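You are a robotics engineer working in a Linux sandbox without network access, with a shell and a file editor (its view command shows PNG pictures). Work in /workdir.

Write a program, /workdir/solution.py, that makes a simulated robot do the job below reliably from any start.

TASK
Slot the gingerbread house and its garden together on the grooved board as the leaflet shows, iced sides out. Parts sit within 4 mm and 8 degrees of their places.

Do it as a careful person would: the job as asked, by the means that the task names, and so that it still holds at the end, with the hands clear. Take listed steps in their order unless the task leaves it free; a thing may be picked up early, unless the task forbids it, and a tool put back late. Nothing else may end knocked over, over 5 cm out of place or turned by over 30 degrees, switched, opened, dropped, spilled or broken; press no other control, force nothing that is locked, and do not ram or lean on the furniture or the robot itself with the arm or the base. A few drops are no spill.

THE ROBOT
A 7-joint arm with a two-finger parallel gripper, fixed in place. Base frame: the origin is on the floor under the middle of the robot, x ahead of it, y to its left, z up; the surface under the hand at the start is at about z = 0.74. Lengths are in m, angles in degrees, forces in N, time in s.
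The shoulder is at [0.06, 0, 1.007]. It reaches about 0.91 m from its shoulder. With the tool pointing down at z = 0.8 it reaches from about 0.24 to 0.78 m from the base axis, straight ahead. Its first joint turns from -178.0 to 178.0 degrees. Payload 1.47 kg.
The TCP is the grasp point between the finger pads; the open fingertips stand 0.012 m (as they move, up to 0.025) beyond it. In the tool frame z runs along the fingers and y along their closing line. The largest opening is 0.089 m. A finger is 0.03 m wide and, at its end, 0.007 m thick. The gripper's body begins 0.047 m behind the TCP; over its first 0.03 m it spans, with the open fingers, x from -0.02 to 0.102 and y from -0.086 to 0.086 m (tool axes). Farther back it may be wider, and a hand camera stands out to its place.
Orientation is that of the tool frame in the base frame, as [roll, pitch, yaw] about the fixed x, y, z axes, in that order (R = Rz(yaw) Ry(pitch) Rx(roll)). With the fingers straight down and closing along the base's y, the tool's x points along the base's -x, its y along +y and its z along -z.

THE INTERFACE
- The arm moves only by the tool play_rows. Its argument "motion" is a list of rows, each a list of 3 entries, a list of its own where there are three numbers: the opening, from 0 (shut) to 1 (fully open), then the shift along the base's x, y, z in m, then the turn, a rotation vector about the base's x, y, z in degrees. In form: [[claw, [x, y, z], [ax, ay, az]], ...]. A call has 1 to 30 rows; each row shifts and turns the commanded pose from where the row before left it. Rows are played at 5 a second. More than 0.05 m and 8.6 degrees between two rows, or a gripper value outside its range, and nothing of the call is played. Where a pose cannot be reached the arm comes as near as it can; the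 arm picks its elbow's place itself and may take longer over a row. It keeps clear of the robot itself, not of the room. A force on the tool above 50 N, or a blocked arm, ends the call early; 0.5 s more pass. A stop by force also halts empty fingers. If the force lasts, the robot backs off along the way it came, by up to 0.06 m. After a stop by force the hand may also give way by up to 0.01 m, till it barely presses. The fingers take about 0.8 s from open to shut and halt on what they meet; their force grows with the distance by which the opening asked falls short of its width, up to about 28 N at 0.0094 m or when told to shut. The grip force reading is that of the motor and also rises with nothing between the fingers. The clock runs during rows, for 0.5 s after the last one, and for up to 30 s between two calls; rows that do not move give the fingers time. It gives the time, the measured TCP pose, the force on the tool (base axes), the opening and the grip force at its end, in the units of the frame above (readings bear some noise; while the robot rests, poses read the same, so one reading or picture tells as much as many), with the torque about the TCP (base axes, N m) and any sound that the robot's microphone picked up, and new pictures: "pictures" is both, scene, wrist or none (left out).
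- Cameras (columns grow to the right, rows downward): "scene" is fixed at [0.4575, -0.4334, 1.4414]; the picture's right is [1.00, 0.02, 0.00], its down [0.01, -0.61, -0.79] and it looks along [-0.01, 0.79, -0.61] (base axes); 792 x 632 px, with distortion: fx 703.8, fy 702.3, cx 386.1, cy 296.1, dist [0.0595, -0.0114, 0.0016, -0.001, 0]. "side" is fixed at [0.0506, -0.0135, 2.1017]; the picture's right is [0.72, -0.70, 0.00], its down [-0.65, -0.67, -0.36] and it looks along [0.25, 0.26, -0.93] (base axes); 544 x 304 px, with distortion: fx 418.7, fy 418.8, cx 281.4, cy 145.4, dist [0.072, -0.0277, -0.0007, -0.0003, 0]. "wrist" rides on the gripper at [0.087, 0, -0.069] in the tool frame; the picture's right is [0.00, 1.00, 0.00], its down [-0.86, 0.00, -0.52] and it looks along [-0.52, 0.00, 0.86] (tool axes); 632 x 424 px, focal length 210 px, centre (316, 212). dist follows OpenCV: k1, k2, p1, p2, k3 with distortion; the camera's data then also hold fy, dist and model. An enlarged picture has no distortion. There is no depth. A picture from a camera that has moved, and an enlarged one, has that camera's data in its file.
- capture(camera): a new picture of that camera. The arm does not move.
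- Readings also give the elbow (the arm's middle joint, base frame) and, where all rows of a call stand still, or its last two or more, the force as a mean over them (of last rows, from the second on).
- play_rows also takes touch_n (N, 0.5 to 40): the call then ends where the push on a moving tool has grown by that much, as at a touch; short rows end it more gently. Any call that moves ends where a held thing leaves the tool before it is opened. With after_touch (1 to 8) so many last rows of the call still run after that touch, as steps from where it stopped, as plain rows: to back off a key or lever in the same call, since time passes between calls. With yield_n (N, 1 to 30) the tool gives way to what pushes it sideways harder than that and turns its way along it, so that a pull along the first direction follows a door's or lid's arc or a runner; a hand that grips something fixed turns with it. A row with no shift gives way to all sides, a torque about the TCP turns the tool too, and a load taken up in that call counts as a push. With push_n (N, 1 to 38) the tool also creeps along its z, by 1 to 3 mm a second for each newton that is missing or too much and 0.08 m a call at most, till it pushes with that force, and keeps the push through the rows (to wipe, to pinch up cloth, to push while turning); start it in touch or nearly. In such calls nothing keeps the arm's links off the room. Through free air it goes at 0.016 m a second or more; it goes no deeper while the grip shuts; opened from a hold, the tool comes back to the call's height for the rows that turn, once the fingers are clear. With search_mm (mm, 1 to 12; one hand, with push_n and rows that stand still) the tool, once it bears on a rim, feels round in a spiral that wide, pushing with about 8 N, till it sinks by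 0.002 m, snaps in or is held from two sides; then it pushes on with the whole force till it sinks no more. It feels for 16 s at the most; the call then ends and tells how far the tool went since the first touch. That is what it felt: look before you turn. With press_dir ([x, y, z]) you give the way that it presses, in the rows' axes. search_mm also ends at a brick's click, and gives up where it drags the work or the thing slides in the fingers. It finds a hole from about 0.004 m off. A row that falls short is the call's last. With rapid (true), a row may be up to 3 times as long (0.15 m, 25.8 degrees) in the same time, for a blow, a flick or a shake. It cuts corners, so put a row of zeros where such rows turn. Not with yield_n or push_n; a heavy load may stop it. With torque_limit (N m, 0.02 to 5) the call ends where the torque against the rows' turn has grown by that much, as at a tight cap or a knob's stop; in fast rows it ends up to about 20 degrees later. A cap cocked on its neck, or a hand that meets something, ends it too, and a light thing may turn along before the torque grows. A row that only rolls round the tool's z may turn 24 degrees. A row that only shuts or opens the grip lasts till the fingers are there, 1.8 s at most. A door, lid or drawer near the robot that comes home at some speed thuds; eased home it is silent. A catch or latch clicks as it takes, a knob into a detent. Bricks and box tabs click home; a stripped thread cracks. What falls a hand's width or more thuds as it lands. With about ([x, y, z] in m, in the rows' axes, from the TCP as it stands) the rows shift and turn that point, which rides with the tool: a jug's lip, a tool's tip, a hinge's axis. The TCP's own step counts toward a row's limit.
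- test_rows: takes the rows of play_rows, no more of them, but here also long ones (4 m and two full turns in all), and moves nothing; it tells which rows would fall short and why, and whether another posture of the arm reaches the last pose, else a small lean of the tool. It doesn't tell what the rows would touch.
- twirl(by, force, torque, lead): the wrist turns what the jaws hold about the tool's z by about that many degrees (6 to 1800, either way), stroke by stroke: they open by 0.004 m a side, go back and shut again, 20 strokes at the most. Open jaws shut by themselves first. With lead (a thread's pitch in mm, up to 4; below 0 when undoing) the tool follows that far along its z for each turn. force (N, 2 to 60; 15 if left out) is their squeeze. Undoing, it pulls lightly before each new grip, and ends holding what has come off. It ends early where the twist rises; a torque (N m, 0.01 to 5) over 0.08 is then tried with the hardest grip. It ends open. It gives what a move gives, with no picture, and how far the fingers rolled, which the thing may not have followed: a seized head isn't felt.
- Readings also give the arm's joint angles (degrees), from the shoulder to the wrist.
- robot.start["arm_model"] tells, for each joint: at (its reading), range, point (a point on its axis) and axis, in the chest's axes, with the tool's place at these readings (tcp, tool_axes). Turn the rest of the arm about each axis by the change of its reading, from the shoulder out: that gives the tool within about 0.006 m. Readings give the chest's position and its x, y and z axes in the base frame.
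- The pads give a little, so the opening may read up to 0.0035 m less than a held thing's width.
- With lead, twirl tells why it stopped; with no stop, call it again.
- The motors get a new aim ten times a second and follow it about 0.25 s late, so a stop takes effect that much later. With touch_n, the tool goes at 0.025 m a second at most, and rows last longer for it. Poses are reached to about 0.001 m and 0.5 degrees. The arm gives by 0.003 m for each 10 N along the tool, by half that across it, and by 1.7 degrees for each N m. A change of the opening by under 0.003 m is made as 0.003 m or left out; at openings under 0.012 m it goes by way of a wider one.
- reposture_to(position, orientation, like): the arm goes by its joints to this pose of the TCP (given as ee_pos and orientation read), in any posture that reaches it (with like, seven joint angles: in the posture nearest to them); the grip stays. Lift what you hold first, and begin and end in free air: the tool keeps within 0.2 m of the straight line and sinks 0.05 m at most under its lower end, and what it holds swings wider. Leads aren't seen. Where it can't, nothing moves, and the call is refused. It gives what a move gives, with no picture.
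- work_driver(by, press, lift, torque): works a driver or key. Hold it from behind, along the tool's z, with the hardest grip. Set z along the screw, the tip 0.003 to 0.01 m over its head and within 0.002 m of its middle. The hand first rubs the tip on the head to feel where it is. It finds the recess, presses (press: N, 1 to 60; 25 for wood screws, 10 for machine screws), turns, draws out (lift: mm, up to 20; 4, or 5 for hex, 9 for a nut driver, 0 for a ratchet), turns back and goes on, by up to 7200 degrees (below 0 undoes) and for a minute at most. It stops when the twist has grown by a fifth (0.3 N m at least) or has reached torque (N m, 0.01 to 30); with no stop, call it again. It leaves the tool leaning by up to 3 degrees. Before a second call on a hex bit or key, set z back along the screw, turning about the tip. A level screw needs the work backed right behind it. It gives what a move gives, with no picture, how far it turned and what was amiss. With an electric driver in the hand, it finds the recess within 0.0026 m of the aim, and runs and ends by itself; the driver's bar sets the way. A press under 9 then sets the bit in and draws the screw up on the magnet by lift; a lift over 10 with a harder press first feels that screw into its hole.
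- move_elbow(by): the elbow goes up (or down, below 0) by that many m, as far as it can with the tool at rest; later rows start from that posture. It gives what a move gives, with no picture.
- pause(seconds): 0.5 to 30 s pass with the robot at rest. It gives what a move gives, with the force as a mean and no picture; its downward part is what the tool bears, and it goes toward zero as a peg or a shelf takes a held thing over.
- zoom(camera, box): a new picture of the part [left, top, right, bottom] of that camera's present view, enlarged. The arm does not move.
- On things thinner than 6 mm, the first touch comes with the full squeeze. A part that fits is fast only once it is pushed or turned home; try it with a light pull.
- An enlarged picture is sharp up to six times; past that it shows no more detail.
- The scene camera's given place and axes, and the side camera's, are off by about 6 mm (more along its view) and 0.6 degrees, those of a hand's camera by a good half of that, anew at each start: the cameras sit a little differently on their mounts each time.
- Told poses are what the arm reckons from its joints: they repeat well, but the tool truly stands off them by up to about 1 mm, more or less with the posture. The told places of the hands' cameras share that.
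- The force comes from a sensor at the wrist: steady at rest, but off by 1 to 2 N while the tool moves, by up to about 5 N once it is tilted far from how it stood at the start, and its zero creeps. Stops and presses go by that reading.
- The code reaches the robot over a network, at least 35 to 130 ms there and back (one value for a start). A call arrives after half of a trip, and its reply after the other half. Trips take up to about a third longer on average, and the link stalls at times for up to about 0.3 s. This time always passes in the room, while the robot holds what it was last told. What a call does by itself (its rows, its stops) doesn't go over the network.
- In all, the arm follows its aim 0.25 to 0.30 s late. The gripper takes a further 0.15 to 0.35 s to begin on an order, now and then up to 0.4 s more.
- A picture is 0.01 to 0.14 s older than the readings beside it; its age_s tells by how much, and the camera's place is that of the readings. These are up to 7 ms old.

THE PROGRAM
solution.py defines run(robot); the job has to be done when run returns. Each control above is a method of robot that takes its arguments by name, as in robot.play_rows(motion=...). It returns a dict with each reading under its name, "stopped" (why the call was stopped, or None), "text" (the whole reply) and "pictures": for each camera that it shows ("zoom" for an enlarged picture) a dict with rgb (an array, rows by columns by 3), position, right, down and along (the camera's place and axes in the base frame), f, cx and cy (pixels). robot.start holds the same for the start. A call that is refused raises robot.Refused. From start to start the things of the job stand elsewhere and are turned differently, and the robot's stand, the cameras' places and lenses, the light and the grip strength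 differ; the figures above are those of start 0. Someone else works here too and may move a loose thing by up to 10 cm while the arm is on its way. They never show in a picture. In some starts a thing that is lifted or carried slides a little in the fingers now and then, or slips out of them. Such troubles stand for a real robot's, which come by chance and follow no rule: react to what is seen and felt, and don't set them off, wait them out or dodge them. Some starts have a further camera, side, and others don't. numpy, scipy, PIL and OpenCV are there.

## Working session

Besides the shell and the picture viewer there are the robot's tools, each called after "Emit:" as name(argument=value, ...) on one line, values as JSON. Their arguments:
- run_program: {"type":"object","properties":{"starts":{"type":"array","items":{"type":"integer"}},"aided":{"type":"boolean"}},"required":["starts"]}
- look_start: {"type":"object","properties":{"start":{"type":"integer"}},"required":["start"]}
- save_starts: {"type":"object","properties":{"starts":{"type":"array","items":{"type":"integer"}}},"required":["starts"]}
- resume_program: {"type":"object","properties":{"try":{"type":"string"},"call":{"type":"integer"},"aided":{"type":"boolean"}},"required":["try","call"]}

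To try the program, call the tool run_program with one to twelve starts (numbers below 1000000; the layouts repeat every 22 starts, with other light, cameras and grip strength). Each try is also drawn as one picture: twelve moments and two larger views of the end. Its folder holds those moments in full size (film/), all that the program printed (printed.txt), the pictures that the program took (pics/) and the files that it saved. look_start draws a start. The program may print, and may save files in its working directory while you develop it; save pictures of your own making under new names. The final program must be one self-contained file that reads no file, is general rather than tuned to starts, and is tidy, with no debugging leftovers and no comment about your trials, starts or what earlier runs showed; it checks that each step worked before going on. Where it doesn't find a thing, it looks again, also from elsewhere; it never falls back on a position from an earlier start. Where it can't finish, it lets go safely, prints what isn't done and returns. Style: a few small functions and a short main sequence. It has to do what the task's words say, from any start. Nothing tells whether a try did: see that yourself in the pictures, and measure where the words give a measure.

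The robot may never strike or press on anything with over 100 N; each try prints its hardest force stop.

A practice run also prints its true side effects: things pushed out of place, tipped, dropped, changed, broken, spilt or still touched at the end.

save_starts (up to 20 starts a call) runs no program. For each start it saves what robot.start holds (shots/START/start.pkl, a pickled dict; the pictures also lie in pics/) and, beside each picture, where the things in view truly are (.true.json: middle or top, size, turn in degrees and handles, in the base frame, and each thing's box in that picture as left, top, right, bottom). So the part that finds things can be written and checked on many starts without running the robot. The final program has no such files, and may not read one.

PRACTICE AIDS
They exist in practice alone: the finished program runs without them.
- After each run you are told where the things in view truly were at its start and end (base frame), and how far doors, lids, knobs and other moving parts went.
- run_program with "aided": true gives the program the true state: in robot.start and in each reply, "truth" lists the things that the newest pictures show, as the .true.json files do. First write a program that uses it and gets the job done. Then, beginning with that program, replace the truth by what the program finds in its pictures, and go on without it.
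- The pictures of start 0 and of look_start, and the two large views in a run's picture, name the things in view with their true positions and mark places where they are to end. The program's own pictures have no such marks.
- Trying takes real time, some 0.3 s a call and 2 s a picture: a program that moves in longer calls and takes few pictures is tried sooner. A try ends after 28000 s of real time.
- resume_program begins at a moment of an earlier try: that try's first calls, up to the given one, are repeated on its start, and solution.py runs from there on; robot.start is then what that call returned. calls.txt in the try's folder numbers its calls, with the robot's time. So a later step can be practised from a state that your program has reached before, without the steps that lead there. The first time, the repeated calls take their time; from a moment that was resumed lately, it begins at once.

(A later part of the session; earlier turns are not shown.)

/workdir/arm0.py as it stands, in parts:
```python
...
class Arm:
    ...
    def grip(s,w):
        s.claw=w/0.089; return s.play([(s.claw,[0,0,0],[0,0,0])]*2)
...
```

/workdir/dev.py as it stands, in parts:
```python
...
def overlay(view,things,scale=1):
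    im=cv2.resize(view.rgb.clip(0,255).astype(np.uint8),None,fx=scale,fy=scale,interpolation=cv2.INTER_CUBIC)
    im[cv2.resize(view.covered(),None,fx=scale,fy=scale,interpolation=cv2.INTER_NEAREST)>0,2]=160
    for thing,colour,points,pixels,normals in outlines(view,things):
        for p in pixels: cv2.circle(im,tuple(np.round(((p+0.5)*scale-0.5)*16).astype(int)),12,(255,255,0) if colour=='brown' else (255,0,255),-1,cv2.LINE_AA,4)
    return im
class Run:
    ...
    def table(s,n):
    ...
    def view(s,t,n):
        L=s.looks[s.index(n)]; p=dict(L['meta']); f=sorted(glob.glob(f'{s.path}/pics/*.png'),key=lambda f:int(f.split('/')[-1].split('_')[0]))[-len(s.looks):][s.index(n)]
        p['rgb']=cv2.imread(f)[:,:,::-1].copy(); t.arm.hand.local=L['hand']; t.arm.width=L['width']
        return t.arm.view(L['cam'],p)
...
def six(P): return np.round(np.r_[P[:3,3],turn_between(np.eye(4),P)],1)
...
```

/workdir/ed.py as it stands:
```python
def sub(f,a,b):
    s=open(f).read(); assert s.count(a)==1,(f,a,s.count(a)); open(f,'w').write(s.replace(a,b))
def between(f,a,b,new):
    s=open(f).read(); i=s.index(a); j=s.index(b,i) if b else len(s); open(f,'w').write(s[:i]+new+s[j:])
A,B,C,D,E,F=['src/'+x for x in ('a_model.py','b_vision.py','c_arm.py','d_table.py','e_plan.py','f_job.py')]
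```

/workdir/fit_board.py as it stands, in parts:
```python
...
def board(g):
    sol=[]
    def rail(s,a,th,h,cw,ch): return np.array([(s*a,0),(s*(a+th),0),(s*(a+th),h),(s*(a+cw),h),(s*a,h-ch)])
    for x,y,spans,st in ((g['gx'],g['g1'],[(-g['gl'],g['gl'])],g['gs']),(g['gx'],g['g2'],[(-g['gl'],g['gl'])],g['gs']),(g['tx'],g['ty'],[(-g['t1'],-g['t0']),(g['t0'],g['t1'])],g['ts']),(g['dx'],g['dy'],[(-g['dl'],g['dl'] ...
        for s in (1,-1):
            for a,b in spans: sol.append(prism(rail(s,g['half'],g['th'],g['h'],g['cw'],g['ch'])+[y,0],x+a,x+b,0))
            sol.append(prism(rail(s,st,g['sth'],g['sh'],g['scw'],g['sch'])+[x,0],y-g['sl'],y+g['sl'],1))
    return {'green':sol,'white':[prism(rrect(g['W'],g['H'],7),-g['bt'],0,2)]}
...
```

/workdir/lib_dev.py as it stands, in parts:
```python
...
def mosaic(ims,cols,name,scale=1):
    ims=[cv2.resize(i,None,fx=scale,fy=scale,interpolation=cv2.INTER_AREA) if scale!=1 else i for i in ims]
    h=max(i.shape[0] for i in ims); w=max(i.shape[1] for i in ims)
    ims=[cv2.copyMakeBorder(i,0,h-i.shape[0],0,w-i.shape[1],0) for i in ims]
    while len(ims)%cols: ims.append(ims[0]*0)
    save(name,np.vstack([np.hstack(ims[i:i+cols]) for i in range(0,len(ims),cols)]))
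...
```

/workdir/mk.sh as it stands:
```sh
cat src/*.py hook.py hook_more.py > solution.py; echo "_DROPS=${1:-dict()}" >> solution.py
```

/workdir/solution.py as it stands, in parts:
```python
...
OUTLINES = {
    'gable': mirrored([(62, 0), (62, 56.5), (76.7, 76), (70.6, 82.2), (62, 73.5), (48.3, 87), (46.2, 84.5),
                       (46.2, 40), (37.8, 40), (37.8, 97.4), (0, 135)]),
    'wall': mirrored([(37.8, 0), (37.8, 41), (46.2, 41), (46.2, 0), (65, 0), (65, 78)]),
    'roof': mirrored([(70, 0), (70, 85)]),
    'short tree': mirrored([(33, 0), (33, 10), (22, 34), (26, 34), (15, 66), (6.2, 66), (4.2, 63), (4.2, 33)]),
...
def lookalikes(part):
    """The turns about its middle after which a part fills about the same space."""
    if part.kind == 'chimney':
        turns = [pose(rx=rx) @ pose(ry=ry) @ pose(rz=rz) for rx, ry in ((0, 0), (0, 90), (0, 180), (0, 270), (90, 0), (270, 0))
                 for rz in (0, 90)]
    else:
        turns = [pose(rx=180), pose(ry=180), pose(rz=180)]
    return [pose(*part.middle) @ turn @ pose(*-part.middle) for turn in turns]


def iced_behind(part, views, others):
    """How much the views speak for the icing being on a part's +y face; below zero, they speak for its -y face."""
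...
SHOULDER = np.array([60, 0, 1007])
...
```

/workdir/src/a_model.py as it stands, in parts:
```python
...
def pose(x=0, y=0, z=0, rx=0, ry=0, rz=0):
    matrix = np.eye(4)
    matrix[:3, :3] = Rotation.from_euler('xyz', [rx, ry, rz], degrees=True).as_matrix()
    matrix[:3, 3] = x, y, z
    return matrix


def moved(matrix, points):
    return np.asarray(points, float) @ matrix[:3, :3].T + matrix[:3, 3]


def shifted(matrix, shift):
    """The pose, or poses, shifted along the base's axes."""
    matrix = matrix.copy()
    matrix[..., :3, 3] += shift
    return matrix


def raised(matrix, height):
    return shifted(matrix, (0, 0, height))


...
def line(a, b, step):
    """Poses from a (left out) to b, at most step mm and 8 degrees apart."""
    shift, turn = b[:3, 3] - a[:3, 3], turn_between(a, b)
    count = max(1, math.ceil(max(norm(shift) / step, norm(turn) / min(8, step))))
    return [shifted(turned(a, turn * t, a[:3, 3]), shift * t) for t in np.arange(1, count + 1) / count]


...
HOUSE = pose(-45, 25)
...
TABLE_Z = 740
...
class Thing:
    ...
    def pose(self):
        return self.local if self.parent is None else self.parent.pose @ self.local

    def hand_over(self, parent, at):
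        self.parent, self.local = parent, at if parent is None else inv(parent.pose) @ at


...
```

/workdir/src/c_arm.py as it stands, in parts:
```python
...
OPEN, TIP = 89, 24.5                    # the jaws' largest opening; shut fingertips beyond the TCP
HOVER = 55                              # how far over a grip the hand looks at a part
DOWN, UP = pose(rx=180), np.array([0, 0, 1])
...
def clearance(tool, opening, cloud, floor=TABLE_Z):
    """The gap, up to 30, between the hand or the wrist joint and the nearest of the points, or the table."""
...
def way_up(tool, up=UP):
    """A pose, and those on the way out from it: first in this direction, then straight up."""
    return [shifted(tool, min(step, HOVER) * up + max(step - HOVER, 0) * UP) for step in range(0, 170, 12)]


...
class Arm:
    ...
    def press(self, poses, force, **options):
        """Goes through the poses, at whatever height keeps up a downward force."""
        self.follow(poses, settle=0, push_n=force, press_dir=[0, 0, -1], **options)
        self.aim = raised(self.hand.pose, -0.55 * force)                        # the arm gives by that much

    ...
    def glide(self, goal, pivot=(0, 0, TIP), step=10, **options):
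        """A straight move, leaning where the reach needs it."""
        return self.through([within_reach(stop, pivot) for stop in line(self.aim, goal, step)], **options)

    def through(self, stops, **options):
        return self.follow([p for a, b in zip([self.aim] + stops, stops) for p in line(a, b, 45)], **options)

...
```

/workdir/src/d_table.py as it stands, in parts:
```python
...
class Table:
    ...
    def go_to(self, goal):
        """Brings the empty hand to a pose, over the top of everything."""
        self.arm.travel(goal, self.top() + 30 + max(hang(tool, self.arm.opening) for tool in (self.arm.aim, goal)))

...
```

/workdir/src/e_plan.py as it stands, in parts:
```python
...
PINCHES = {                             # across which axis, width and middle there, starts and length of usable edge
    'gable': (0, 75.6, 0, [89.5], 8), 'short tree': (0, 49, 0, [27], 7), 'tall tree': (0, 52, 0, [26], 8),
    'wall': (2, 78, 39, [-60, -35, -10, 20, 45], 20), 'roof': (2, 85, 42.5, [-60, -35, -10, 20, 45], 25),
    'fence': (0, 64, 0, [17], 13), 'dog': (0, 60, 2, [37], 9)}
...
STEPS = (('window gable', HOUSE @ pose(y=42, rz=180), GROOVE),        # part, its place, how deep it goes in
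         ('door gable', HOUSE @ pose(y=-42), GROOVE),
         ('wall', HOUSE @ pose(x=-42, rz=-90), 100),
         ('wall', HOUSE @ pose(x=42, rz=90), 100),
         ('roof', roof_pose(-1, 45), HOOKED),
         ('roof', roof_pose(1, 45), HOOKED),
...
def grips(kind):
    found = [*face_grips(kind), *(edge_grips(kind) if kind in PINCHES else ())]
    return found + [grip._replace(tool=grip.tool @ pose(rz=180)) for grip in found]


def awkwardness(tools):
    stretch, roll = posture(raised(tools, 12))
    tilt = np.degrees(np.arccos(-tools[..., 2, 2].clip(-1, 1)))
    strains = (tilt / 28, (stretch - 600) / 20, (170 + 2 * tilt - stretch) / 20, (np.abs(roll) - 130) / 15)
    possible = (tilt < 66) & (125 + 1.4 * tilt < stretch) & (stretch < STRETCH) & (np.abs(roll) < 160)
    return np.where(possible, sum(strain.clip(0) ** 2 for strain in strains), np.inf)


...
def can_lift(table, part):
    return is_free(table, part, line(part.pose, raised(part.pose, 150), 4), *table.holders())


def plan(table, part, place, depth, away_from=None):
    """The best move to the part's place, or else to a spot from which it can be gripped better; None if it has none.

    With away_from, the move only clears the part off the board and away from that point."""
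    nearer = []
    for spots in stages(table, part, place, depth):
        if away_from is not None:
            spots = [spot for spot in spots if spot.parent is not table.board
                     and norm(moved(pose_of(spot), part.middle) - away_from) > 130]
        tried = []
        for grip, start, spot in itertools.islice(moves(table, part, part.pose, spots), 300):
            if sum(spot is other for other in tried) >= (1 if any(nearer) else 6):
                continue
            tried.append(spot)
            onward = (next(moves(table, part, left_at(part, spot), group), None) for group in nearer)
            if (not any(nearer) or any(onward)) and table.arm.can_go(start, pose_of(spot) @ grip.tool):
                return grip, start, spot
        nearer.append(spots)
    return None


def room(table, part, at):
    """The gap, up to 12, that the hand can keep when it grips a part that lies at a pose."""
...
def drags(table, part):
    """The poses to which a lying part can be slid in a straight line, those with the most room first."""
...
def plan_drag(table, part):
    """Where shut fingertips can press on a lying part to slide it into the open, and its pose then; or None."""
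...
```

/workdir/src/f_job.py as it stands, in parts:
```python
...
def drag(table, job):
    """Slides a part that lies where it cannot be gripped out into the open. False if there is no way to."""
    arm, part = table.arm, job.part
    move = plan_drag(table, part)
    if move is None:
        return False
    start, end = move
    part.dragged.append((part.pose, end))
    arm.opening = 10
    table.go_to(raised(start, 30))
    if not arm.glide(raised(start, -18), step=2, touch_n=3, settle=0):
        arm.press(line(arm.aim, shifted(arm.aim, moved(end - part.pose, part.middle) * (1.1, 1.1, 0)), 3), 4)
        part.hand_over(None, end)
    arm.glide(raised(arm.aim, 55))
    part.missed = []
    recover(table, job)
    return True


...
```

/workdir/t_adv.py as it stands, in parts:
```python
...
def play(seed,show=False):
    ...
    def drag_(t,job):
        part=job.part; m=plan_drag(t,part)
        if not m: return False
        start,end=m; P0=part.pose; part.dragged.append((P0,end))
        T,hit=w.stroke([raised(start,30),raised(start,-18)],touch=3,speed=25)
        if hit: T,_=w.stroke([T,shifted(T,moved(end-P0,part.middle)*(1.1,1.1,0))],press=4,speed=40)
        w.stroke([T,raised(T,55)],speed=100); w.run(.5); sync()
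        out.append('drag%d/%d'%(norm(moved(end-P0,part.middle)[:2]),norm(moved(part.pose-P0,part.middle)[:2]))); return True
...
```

Emit:
run_program(starts=[30,46,49,51], aided=true)

```text
start 30: the program ran to its end; ended at 1984 s after 700 calls; force stops 0; side effects: gb roof was dropped, not set down; gb front was dropped, not set down; gb wall was dropped, not set down; picture: runs/038_start30/film.png
truly, at the start (base frame, m): grooved board middle [0.459, -0.229, 0.749], turned 76.0 degrees; gingerbread fence middle [0.309, 0.104, 0.767], turned -84.0 degrees; gingerbread dog middle [0.365, 0.108, 0.778], turned -84.0 degrees; gingerbread wall middle [0.42, 0.115, 0.787], turned -84.0 degrees; gingerbread roof middle [0.476, 0.121, 0.79], turned -84.0 degrees; gingerbread door gable middle [0.532, 0.127, 0.815], turned -84.0 degrees; gingerbread fence middle [0.331, -0.574, 0.767], turned -78.0 degrees; gingerbread short tree middle [0.382, -0.562, 0.781], turned -78.0 degrees; gingerbread tall tree middle [0.434, -0.551, 0.797], turned -78.0 degrees; gingerbread wall middle [0.486, -0.54, 0.787], turned -78.0 degrees; gingerbread roof middle [0.538, -0.528, 0.79], turned -78.0 degrees; gingerbread window gable middle [0.59, -0.517, 0.815], turned -78.0 degrees; gingerbread chimney middle [0.642, 0.102, 0.762], turned 101.0 degrees; cooling rack middle [0.42, 0.115, 0.75], turned -84.0 degrees; leaflet middle [0.809, -0.185, 0.873], turned -98.0 degrees
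truly, at the end (base frame, m): grooved board middle [0.458, -0.229, 0.749], turned 77.0 degrees; gingerbread fence middle [0.307, 0.104, 0.767], turned -84.0 degrees; gingerbread dog middle [0.363, 0.108, 0.778], turned -84.0 degrees; gingerbread wall middle [0.415, -0.308, 0.789], turned -13.0 degrees; gingerbread roof middle [0.417, -0.3, 0.855], turned -13.0 degrees; gingerbread door gable middle [0.465, -0.276, 0.817], turned 77.0 degrees; gingerbread fence middle [0.331, -0.574, 0.767], turned -78.0 degrees; gingerbread short tree middle [0.383, -0.562, 0.781], turned -78.0 degrees; gingerbread tall tree middle [0.435, -0.551, 0.797], turned -78.0 degrees; gingerbread wall middle [0.434, -0.225, 0.789], turned 167.0 degrees; gingerbread roof middle [0.434, -0.234, 0.855], turned 167.0 degrees; gingerbread window gable middle [0.383, -0.257, 0.817], turned -103.0 degrees; gingerbread chimney middle [0.487, -0.193, 0.762], turned 81.0 degrees; cooling rack middle [0.419, 0.115, 0.75], turned -84.0 degrees
Looking for the door gable: let fall.
Looking for the wall: let fall.
Looking for the roof: let fall.
Looking for the chimney: let fall.
Stopped: the chimney would not stay at its place. Not in place: chimney, short tree, tall tree, fence, fence, dog.

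start 46: the program ran to its end; ended at 951 s after 424 calls; force stops 0; side effects: none; picture: runs/038_start46/film.png
truly, at the start (base frame, m): grooved board middle [0.483, 0.265, 0.749], turned 46.0 degrees; gingerbread fence middle [0.268, 0.375, 0.767], turned -28.0 degrees; gingerbread dog middle [0.296, 0.424, 0.778], turned -28.0 degrees; gingerbread wall middle [0.322, 0.474, 0.787], turned -28.0 degrees; gingerbread roof middle [0.349, 0.524, 0.79], turned -28.0 degrees; gingerbread door gable middle [0.376, 0.573, 0.815], turned -28.0 degrees; gingerbread fence middle [0.636, -0.035, 0.767], turned -24.0 degrees; gingerbread short tree middle [0.658, 0.013, 0.781], turned -24.0 degrees; gingerbread tall tree middle [0.68, 0.061, 0.797], turned -24.0 degrees; gingerbread wall middle [0.702, 0.109, 0.787], turned -24.0 degrees; gingerbread roof middle [0.724, 0.158, 0.79], turned -24.0 degrees; gingerbread window gable middle [0.746, 0.206, 0.815], turned -24.0 degrees; gingerbread chimney middle [0.07, 0.47, 0.762], turned 17.0 degrees; cooling rack middle [0.691, 0.085, 0.75], turned -24.0 degrees
truly, at the end (base frame, m): grooved board middle [0.483, 0.265, 0.749], turned 46.0 degrees; gingerbread fence middle [0.467, 0.135, 0.769], turned 45.0 degrees; gingerbread dog middle [0.59, 0.303, 0.78], turned 45.0 degrees; gingerbread wall middle [0.405, 0.221, 0.789], turned -44.0 degrees; gingerbread roof middle [0.411, 0.226, 0.855], turned -44.0 degrees; gingerbread door gable middle [0.464, 0.222, 0.817], turned 46.0 degrees; gingerbread fence middle [0.552, 0.22, 0.769], turned -134.0 degrees; gingerbread short tree middle [0.519, 0.367, 0.783], turned 45.0 degrees; gingerbread tall tree middle [0.52, 0.366, 0.799], turned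 -45.0 degrees; gingerbread wall middle [0.463, 0.281, 0.789], turned 135.0 degrees; gingerbread roof middle [0.458, 0.275, 0.855], turned 136.0 degrees; gingerbread window gable middle [0.404, 0.281, 0.817], turned -134.0 degrees; gingerbread chimney middle [0.416, 0.268, 0.902], turned -134.0 degrees; cooling rack middle [0.322, 0.474, 0.75], turned -29.0 degrees
Looking for the door gable: let fall.
Looking for the fence: let fall.

start 49: the program ran to its end; ended at 1730 s after 744 calls; force stops 0; side effects: none; picture: runs/038_start49/film.png
truly, at the start (base frame, m): grooved board middle [0.469, 0.28, 0.749], turned 72.0 degrees; gingerbread fence middle [0.15, 0.355, 0.767], turned -48.0 degrees; gingerbread dog middle [0.192, 0.392, 0.778], turned -48.0 degrees; gingerbread wall middle [0.233, 0.431, 0.787], turned -48.0 degrees; gingerbread roof middle [0.275, 0.469, 0.79], turned -48.0 degrees; gingerbread door gable middle [0.316, 0.507, 0.815], turned -48.0 degrees; gingerbread fence middle [0.63, -0.028, 0.767], turned -56.0 degrees; gingerbread short tree middle [0.674, 0.001, 0.781], turned -56.0 degrees; gingerbread tall tree middle [0.718, 0.031, 0.797], turned -56.0 degrees; gingerbread wall middle [0.762, 0.06, 0.787], turned -56.0 degrees; gingerbread roof middle [0.806, 0.09, 0.79], turned -56.0 degrees; gingerbread window gable middle [0.85, 0.119, 0.815], turned -56.0 degrees; gingerbread chimney middle [0.375, 0.611, 0.762], turned 46.0 degrees; cooling rack middle [0.74, 0.046, 0.75], turned -56.0 degrees
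truly, at the end (base frame, m): grooved board middle [0.469, 0.28, 0.749], turned 72.0 degrees; gingerbread fence middle [0.513, 0.157, 0.769], turned -108.0 degrees; gingerbread dog middle [0.548, 0.361, 0.78], turned 72.0 degrees; gingerbread wall middle [0.419, 0.206, 0.789], turned -18.0 degrees; gingerbread roof middle [0.422, 0.213, 0.855], turned -18.0 degrees; gingerbread door gable middle [0.471, 0.232, 0.817], turned 72.0 degrees; gingerbread fence middle [0.549, 0.269, 0.769], turned 72.0 degrees; gingerbread short tree middle [0.456, 0.388, 0.783], turned 72.0 degrees; gingerbread tall tree middle [0.456, 0.388, 0.799], turned 162.0 degrees; gingerbread wall middle [0.444, 0.286, 0.789], turned 162.0 degrees; gingerbread roof middle [0.443, 0.277, 0.855], turned 162.0 degrees; gingerbread window gable middle [0.391, 0.258, 0.817], turned -108.0 degrees; gingerbread chimney middle [0.408, 0.253, 0.901], turned -108.0 degrees; cooling rack middle [0.232, 0.43, 0.75], turned -48.0 degrees
Looking for the window gable: let fall.
Looking for the door gable: let fall.
Looking for the tall tree: let fall.
Looking for the tall tree: it could not be gripped.
Looking for the fence: let fall.
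Looking for the fence: let fall.

start 51: the program ran to its end; ended at 1204 s after 535 calls; force stops 0; side effects: none; picture: runs/038_start51/film.png
truly, at the start (base frame, m): grooved board middle [0.517, 0.13, 0.749], turned 51.0 degrees; gingerbread fence middle [0.399, 0.398, 0.767], turned -71.0 degrees; gingerbread dog middle [0.453, 0.416, 0.778], turned -71.0 degrees; gingerbread wall middle [0.505, 0.435, 0.787], turned -71.0 degrees; gingerbread roof middle [0.558, 0.454, 0.79], turned -71.0 degrees; gingerbread door gable middle [0.611, 0.473, 0.815], turned -71.0 degrees; gingerbread fence middle [0.477, -0.197, 0.767], turned -88.0 degrees; gingerbread short tree middle [0.53, -0.195, 0.781], turned -88.0 degrees; gingerbread tall tree middle [0.582, -0.193, 0.797], turned -88.0 degrees; gingerbread wall middle [0.635, -0.192, 0.787], turned -88.0 degrees; gingerbread roof middle [0.688, -0.19, 0.79], turned -88.0 degrees; gingerbread window gable middle [0.741, -0.189, 0.815], turned -88.0 degrees; gingerbread chimney middle [0.407, 0.595, 0.762], turned 150.0 degrees; cooling rack middle [0.505, 0.435, 0.75], turned -71.0 degrees
truly, at the end (base frame, m): grooved board middle [0.517, 0.13, 0.749], turned 51.0 degrees; gingerbread fence middle [0.59, 0.093, 0.769], turned -128.0 degrees; gingerbread dog middle [0.619, 0.178, 0.78], turned 52.0 degrees; gingerbread wall middle [0.495, 0.143, 0.789], turned 141.0 degrees; gingerbread roof middle [0.49, 0.139, 0.855], turned 141.0 degrees; gingerbread door gable middle [0.502, 0.085, 0.817], turned 50.0 degrees; gingerbread fence middle [0.514, -0.003, 0.769], turned -129.0 degrees; gingerbread short tree middle [0.543, 0.236, 0.783], turned 51.0 degrees; gingerbread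 tall tree middle [0.543, 0.237, 0.799], turned 141.0 degrees; gingerbread wall middle [0.442, 0.079, 0.789], turned -39.0 degrees; gingerbread roof middle [0.447, 0.085, 0.855], turned -39.0 degrees; gingerbread window gable middle [0.437, 0.138, 0.817], turned -129.0 degrees; gingerbread chimney middle [0.45, 0.127, 0.902], turned -129.0 degrees
Looking for the roof: let fall.
Looking for the roof: let fall.
Looking for the chimney: let fall.
Looking for the short tree: let fall.
Looking for the fence: it slipped out of the fingers.
Looking for the fence: it could not be gripped.
```

```bash
cd /workdir && python3 lg.py 038_start30 | sed -n '/== chimney/,$p' | cut -c1-330 | head -12; python3 - <<'E'
from dev import *
r=Run('038_start30'); ns=[l['n'] for l in r.looks][-12:]; print(ns)
ims=[]
for n in ns[-8:-4]:
    t,part=r.table(n); ims.append(overlay(r.view(t,n),t.things))
mosaic(ims,2,'v')
E
```

```text
== chimney #432 
  plan F0 > board 0 depth 10 | held #438 w 34.3/36 |  ! 440 None ['heard: thud'] | LET FALL at [417 -236 957] | 
  id #459 chimney True 0.96 [486 -192 781] [466 -189 762] normal [0.00 0.00 -1.00] [0.3 -0.2 -0.5] yaw -180 tilt 90 | review #459 6 | no drag | no plan
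== roof #459 | no plan | 
  id #475 chimney True 0.96 [487 -193 762] [466 -190 762] normal [-0.01 0.01 -1.00] [-0.1 0.2 -0.4] yaw -180 tilt 90 | review #475 6 | no drag
== chimney #475 | no plan
== roof #475 | no plan | 
  id #491 chimney True 0.96 [487 -193 762] [466 -190 762] normal [-0.01 -0.01 -1.00] [0 0.2 -0.7] yaw -180 tilt 90 | review #491 6 | no drag
== chimney #491 | no plan
== roof #491 | no plan | 
  id #507 chimney True 0.95 [486 -193 762] [466 -190 762] normal [-0.01 -0.01 -1.00] [0 0.2 -0.6] yaw -180 tilt 90 | review #507 6 | no drag
== chimney #507 | no plan
[677, 679, 681, 683, 685, 687, 689, 691, 693, 695, 697, 699]
```

View /workdir/pics/v.png

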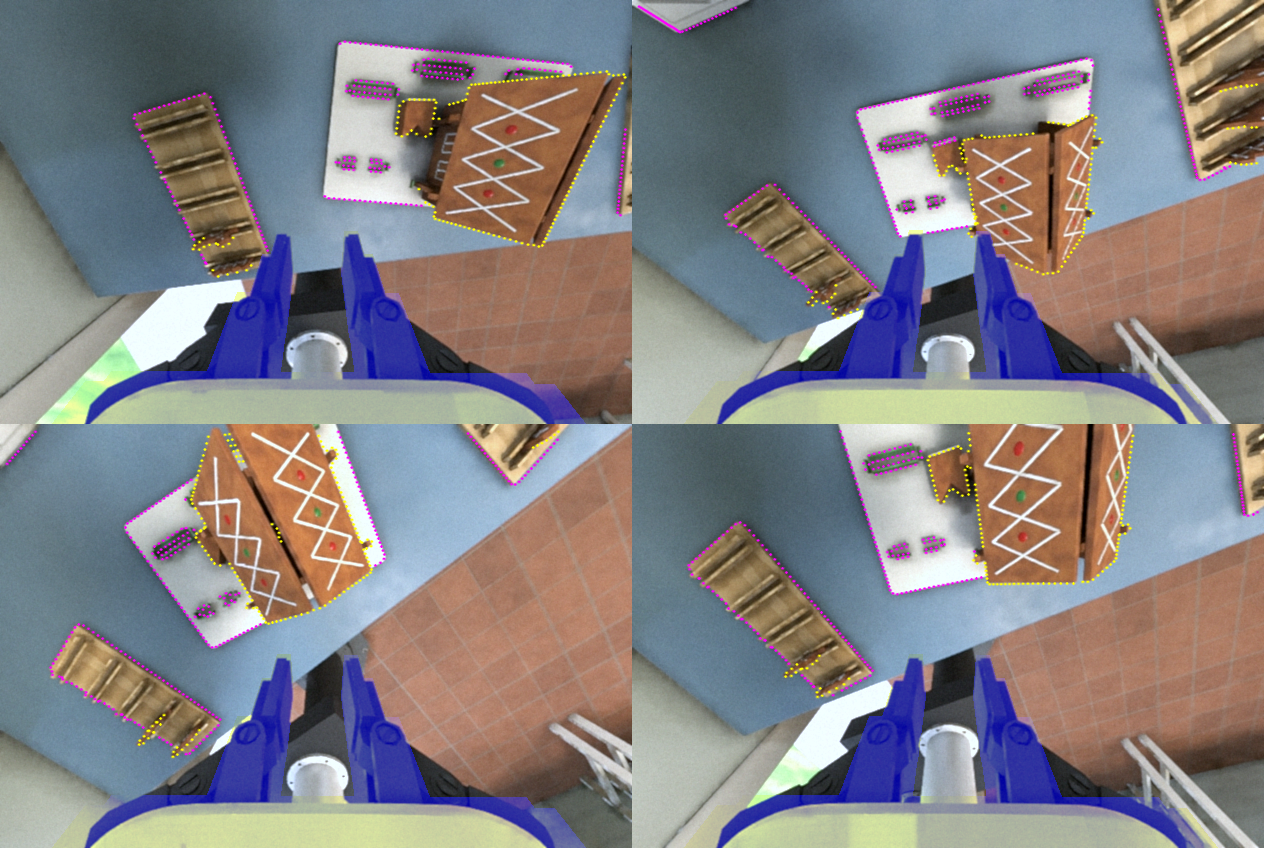

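```bash
cd /workdir && cat > t_v.py <<'E'
from dev import *
r=Run('038_start30'); t,p=r.table(699); p=[x for x in t.things if x.name=='chimney'][0]
print(six(inv(t.board.pose@HOUSE)@p.pose@pose(*p.middle)),can_lift(t,p))
D=drags(t,p); print([(inv(t.board.pose)@(d-p.pose))[:2,3].round().tolist() for d in D])
cloud=t.cloud(p.pose,p,radius=500); face = p.middle + (0, math.copysign(12, p.pose[2, 1]), 0)
for tilt in (0,20,30,40,50,60):
    axes = np.array([pose(rz=bearing) @ pose(ry=tilt) @ pose(rz=roll - bearing) @ DOWN @ pose(z=-TIP) for bearing in range(0, 360, 15) for roll in range(0, 360, 30)])
    first=shifted(axes,moved(p.pose,face)+(0,0,8)); ok=np.isfinite(awkwardness(first))
    print(tilt,ok.sum(),max([clearance(x,10,cloud) for x in first[ok]],default=0).round(1),max([min(clearance(w,10,cloud) for w in way_up(x)) for x in first[ok]],default=0).round(1))
E
python3 t_v.py
```

```text
[  85.6  -44.3   12.5   -5.1  125.9 -125.3] False
[[5.0, -19.0], [8.0, -18.0], [11.0, -17.0], [19.0, -6.0], [20.0, -2.0], [20.0, 1.0], [19.0, 5.0], [18.0, 8.0], [17.0, 11.0], [15.0, 14.0], [12.0, 16.0], [9.0, 18.0], [6.0, 19.0], [2.0, 20.0], [-1.0, 20.0], [-5.0, 19.0], [-2.0, -20.0], [1.0, -20.0], [40.0, 2.0], [39.0, 9.0], [37.0, 16.0], [33.0, 22.0], [29.0, 27.0], [24.0, 32.0], [18.0, 36.0], [11.0, 38.0], [5.0, 40.0], [-2.0, 40.0], [60.0, 3.0], [58.0, 14.0], [55.0, 24.0], [50.0, 33.0], [-3.0, 60.0], [92.0, 40.0], [80.0, 5.0], [78.0, 18.0], [73.0, 32.0], [100.0, 6.0], [97.0, 23.0], [120.0, 7.0], [117.0, 28.0]]
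0 264 0.0 0.0
20 256 7.2 0.0
30 257 8.5 0.4
40 256 13.1 1.5
50 257 14.8 2.7
60 212 15.7 3.6
```

```bash
cd /workdir && python3 - <<'E'
from ed import *
between(E,"    axes = np.array([pose(rz=bearing)","    return None\n\n" if False else None,'''    axes = np.array([pose(rz=bearing) @ pose(ry=tilt) @ pose(rz=roll - bearing) @ DOWN @ pose(z=-TIP)
                     for tilt in (0, 20, 40, 55) for bearing in range(0, 360, 30 if tilt else 360)
                     for roll in range(0, 360, 30)])
    cloud = table.cloud(part.pose, part, radius=500)
    for end in drags(table, part)[:10]:
        first, last = (shifted(axes, moved(at, face) + 12 * UP) for at in (part.pose, end))
        costs = awkwardness(first) + awkwardness(last)
        for i in np.argsort(costs)[:np.isfinite(costs).sum()]:
            back = -axes[i, :3, 2]
            way = [*way_up(first[i], back), *line(first[i], last[i], 25), *way_up(last[i], back)]
            if all(clearance(tool, 10, cloud) > 5 for tool in way):
                return first[i], end
    return None


''')
between(F,"    table.go_to(raised(start, 30))","    part.missed = []\n    recover",'''    back = -HOVER * start[:3, 2]
    table.go_to(shifted(start, back))
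    if arm.glide(start, step=5, touch_n=3) and not arm.glide(raised(start, -22), step=2, touch_n=3, settle=0):
        arm.press(line(arm.aim, shifted(arm.aim, moved(end - part.pose, part.middle) * (1.1, 1.1, 0)), 3), 4)
        part.hand_over(None, end)
    arm.through([raised(arm.aim, 8), shifted(arm.aim, 8 * UP + back)])
''')
sub('t_adv.py',"[raised(start,30),raised(start,-18)]","[shifted(start,-55*start[:3,2]),start,raised(start,-22)]")
sub('t_adv.py',"[T,raised(T,55)]","[T,raised(T,8),shifted(T,8*UP-55*T[:3,2])]")
E
cat > t_v.py <<'E'
from dev import *
from t_plan import tilt
r=Run('038_start30'); t,p=r.table(699); p=[x for x in t.things if x.name=='chimney'][0]; t.arm.can_go=lambda *a:True
for i in range(3):
    m=can_lift(t,p) and plan(t,p,*STEPS[6][1:])
    if m: print('plan',tilt(m[1]),m[2].parent); break
    s,e=plan_drag(t,p); print(tilt(s),(inv(t.board.pose)@(e-p.pose))[:2,3].round()); p.dragged.append((p.pose,e)); p.hand_over(None,e)
E
python3 t_v.py; tail -n 22 src/e_plan.py | head -8
(timeout 500 python3 t_adv.py 15 35 42 55 95 102 104 114 2>&1 | cut -c1-260 > /tmp/a.txt &  timeout 500 python3 t_adv.py 135 141 148 155 156 163 177 200 219 2>&1 | cut -c1-260 > /tmp/b.txt; wait); cat /tmp/a.txt /tmp/b.txt
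```

```text
40 [  5. -19.]
40 [ -9. 160.]
plan 10 None


def plan_drag(table, part):
    """Where shut fingertips can press on a lying part to slide it into the open, and its pose then; or None."""
    if moved(part.pose, part.middle)[2] > TABLE_Z + 50 or abs(lean_of(part.pose)) < 30 and part.kind != 'chimney':
        return None
    face = part.middle + (0, math.copysign(part.cloud[:, 1].max(), part.pose[2, 1]), 0)
    axes = np.array([pose(rz=bearing) @ pose(ry=tilt) @ pose(rz=roll - bearing) @ DOWN @ pose(z=-TIP)
15 10 wall drag40/20 :E7>bed :E35>rside :F33>rup :F1>home 9s
35 1 dog :none drag20/16 :E60>home 3s
42 0 chimney :none drag39/10 :none drag39/37 :F30>home 24s
55 10 short tree :none drag39/19 :E6>bed :E40>rup :F20>home 6s
95 4 dog drag20/7 :E11>bed :E40>rup :F10>home 4s
102 4 chimney :none drag40/6 :F40>bed :F40>home 8s
104 7 tall tree :none drag99/74 :E7>bed :E30>rup :F10>home 11s
114 1 chimney drag100/59 :F40>home 5s
135 5 wall :none drag39/30 :E26>rside :F31>rup :F13>home 12s
141 4 fence :none drag79/69 :E60>home 4s
148 1 roof drag20/2 drag40/17 :E21>rside :F31>home 7s
155 1 dog :none drag100/27 :none drag80/56 :E45>rup :F10>home 8s
156 10 window gable :none drag20/15 :E27>bed :E40>rup :F33>home 6s
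163 4 short tree :none drag79/48 :E5>bed :E30>rup :F10>home 8s
177 7 fence :none drag40/33 :E40>bup 12s
200 0 tall tree drag19/10 drag40/32 :E20>bed :E40>rup :F10>home 12s
219 1 wall drag20/10 drag40/25 :E0>bed :E30>rside :F31>rup :F0>home 8s
```

```bash
cd /workdir && python3 - <<'E'
from ed import *
between(E,"def room(table, part, at):","def drags(",'''def room(table, part, at):
    """The gap, up to 12, that the hand can keep when it grips a part at a pose; less for poor grips, and under eaves."""
    cloud, points, choice = table.cloud(at, part), moved(at, part.cloud), grips(part.kind)
    tools = at @ np.array([grip.tool for grip in choice])
    costs = awkwardness(tools) + [grip.cost + 99 * (part.kind in PINCHES and not grip.edgewise) for grip in choice]
    gap = lambda i: min(clearance(raised(tools[i], z), choice[i].opening, cloud, TABLE_Z - 10) for z in (5, 50))
    roofed = cKDTree(cloud[cloud[:, 2] > points[:, 2].max(), :2]).query(points[:, :2])[0].min() < 3
    return max(min(12, gap(i)) - costs[i] / 4 for i in np.argsort(costs)[:48:3]) - 10 * roofed


''')
E
python3 t_v.py
(timeout 500 python3 t_adv.py 15 35 42 55 95 102 104 114 168 2>&1 | cut -c1-260 > /tmp/a.txt &  timeout 500 python3 t_adv.py 135 141 148 155 156 163 177 200 219 2>&1 | cut -c1-260 > /tmp/b.txt; wait); cat /tmp/a.txt /tmp/b.txt
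```

```text
40 [19. -6.]
0 [160.   9.]
plan 40 <dev.Thing object at 0x7f808b00e350>
15 10 wall drag40/20 :E7>bed :E35>rside :F33>rup :F1>home 9s
35 1 dog :none drag20/16 :E60>home 4s
42 0 chimney :none drag39/10 :none drag39/37 :F30>home 26s
55 10 short tree :none drag39/19 :E6>bed :E40>rup :F20>home 8s
95 4 dog drag40/36 :none drag20/9 :none drag59/26 :E18>bed :E40>rup :F10>home 11s
102 4 chimney :none drag40/6 :F40>bed :F40>home 10s
104 7 tall tree :none drag99/74 :E7>bed :E30>rup :F10>home 12s
114 1 chimney drag100/59 :F40>home 7s
168 4 window gable :none drag20/14 :none drag20/8 :none drag19/14 :none drag20/9 :none drag19/14 :none drag19/11 :none drag19/7 :none drag19/14 :none drag19/11 :none drag20/11 :none drag39/9 :none drag20/10 :none drag19/14 :none drag20/12 :none drag20/9 :none 
135 5 wall :none drag39/30 :E26>rside :F31>rup :F13>home 13s
141 4 fence :none drag79/69 :E60>home 4s
148 1 roof drag20/2 drag40/17 :E21>rside :F31>home 8s
155 1 dog :none drag100/27 :none drag80/56 :E45>rup :F10>home 9s
156 10 window gable :none drag20/15 :E27>bed :E40>rup :F33>home 7s
163 4 short tree :none drag79/48 :E5>bed :E30>rup :F10>home 10s
177 7 fence :none drag40/33 :E40>bup 13s
200 0 tall tree drag20/12 drag60/46 :E15>bed :E45>rup :F10>home 15s
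219 1 wall drag40/34 :E10>rside :F33>rup :F0>home 8s
```

```bash
cd /workdir && cat src/*.py > /tmp/s.py && awk 'length>120{print FILENAME":"FNR": "length" "$0}' src/*.py; python3 - <<'E'
import ast,collections,re
s=open('/tmp/s.py').read(); t=ast.parse(s)
words=collections.Counter(re.findall(r'[A-Za-z_]\w*',s))
for n in ast.walk(t):
    if isinstance(n,(ast.FunctionDef,ast.ClassDef)) and words[n.name]<2: print('unused def',n.name)
    if isinstance(n,ast.FunctionDef):
        st={x.id for x in ast.walk(n) if isinstance(x,ast.Name) and isinstance(x.ctx,ast.Store)}|{a.arg for a in n.args.args}
        ld={x.id for x in ast.walk(n) if isinstance(x,ast.Name) and isinstance(x.ctx,ast.Load)}
        if st-ld-{'_','self'}: print(n.name,st-ld)
        if n.end_lineno-n.lineno>32: print('long',n.name,n.end_lineno-n.lineno)
    if isinstance(n,ast.Name) and isinstance(n.ctx,ast.Store) and words[n.id]<2: print('unused',n.id)
E
```

```text
src/a_model.py:186: 124     return np.array([(gap, 0), (gap + width, 0), (gap + width, height), (gap + 2, height), (gap, height - 2.6)]) * (side, 1)
src/b_vision.py:345: 127         turns = [pose(rx=rx) @ pose(ry=ry) @ pose(rz=rz) for rx, ry in ((0, 0), (0, 90), (0, 180), (0, 270), (90, 0), (270, 0))
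src/d_table.py:110: 121         _, patches = cv2.connectedComponents(cv2.morphologyEx(np.uint8(bare), cv2.MORPH_OPEN, np.ones((5, 5), np.uint8)))
src/d_table.py:193: 123         slid = [guess @ pose(x) for guess in guesses for x in (0, -12, 12) if norm(moved(guess, part.middle) - place) < 90]
src/e_plan.py:208: 122     room = np.minimum(things.query(places)[0], [cv2.pointPolygonTest(table.corners, p, True) - 15 for p in places]) - size
src/e_plan.py:241: 123     return sum(cv2.pointPolygonTest(np.float32(OUTLINES[part.kind]), point, True) > 2 for point in points[:, ::2].tolist())
src/e_plan.py:276: 121     """The gap, up to 12, that the hand can keep when it grips a part at a pose; less for poor grips, and under eaves."""
long fit 36
long moves 37
unused def run
```

```bash
cd /workdir && python3 - <<'E'
from ed import *
sub(A,"    return np.array([(gap, 0), (gap + width, 0), (gap + width, height), (gap + 2, height), (gap, height - 2.6)]) * (side, 1)\n",
"""    section = (0, 0), (width, 0), (width, height), (2, height), (0, height - 2.6)
    return np.add(section, (gap, 0)) * (side, 1)
""")
between(B,"    if part.kind == 'chimney':\n        turns = [pose(rx=rx)","    return [pose(*part.middle) @ turn","""    turns = [pose(rx=180), pose(ry=180), pose(rz=180)]
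    if part.kind == 'chimney':
        sides = [pose(ry=ry) for ry in (0, 90, 180, 270)] + [pose(rx=90), pose(rx=270)]
        turns = [side @ pose(rz=rz) for side in sides for rz in (0, 90)]
""")
sub(D,"        _, patches = cv2.connectedComponents(cv2.morphologyEx(np.uint8(bare), cv2.MORPH_OPEN, np.ones((5, 5), np.uint8)))\n",
"        bare = cv2.morphologyEx(np.uint8(bare), cv2.MORPH_OPEN, np.ones((5, 5), np.uint8))\n        patches = cv2.connectedComponents(bare)[1]\n")
sub(D,"for x in (0, -12, 12) if norm(moved(guess","for x in (0, -12, 12)\n                if norm(moved(guess")
sub(E,"    room = np.minimum(things.query(places)[0], [cv2.pointPolygonTest(table.corners, p, True) - 15 for p in places]) - size\n    worth = np.where(room > 0, np.minimum(room, 60) - np.abs(norm(places - SHOULDER[:2], axis=1) - 530) / 4, -np.inf)\n",
"    margins = [cv2.pointPolygonTest(table.corners, place, True) - 15 for place in places]\n    spare = np.minimum(things.query(places)[0], margins) - size\n    worth = np.where(spare > 0, np.minimum(spare, 60) - np.abs(norm(places - SHOULDER[:2], axis=1) - 530) / 4, -np.inf)\n")
sub(E,"    return sum(cv2.pointPolygonTest(np.float32(OUTLINES[part.kind]), point, True) > 2 for point in points[:, ::2].tolist())\n","    outline = np.float32(OUTLINES[part.kind])\n    return sum(cv2.pointPolygonTest(outline, point, True) > 2 for point in points[:, ::2].tolist())\n")
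sub(E,'"""The gap, up to 12, that the hand can keep when it grips a part at a pose; less for poor grips, and under eaves."""','"""The gap, up to 12, that the hand can keep in gripping a part at a pose; less for poor grips or under eaves."""')
E
awk 'length>120' src/*.py; python3 t_survey.py 3; python3 t_plan.py plain 7; python3 t_adv.py 42 148; cat src/*.py > solution.py; python3 -c "import solution"
```

```text
3 boar  0.5  -0.2 wind  0.9   0.1 door  0.4  -0.1 leaf  2.3   0.0 chim  1.1   0.3 [ 690. 1200.] 0.0 4048 8.4s
7 F20>20 F30>30 F0>0 F0>0 F0>14 F0>14 F10>10 F20>20 F10>10 F10>11 F10>11 F10>10 22s
42 0 chimney :none drag39/10 :none drag39/37 :F30>home 26s
148 1 roof drag20/2 drag40/17 :E21>rside :F31>home 7s
```

```bash
cd /workdir && sh mk.sh && ls runs/038_start46/film runs/038_start46/pics | head -20 && tail -3 runs/038_start46/calls.txt | cut -c1-200
```

```text
runs/038_start46/film:
00_0s.png
01_21s.png
02_52s.png
03_94s.png
04_140s.png
05_219s.png
06_297s.png
07_371s.png
08_465s.png
09_643s.png
10_798s.png
11_951s.png

runs/038_start46/pics:
000_scene.json
000_scene.png
000_side.json
000_side.png
000_wrist.json
422 949.0 s capture
423 951.3 s play_rows
424 951.4 s capture
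```

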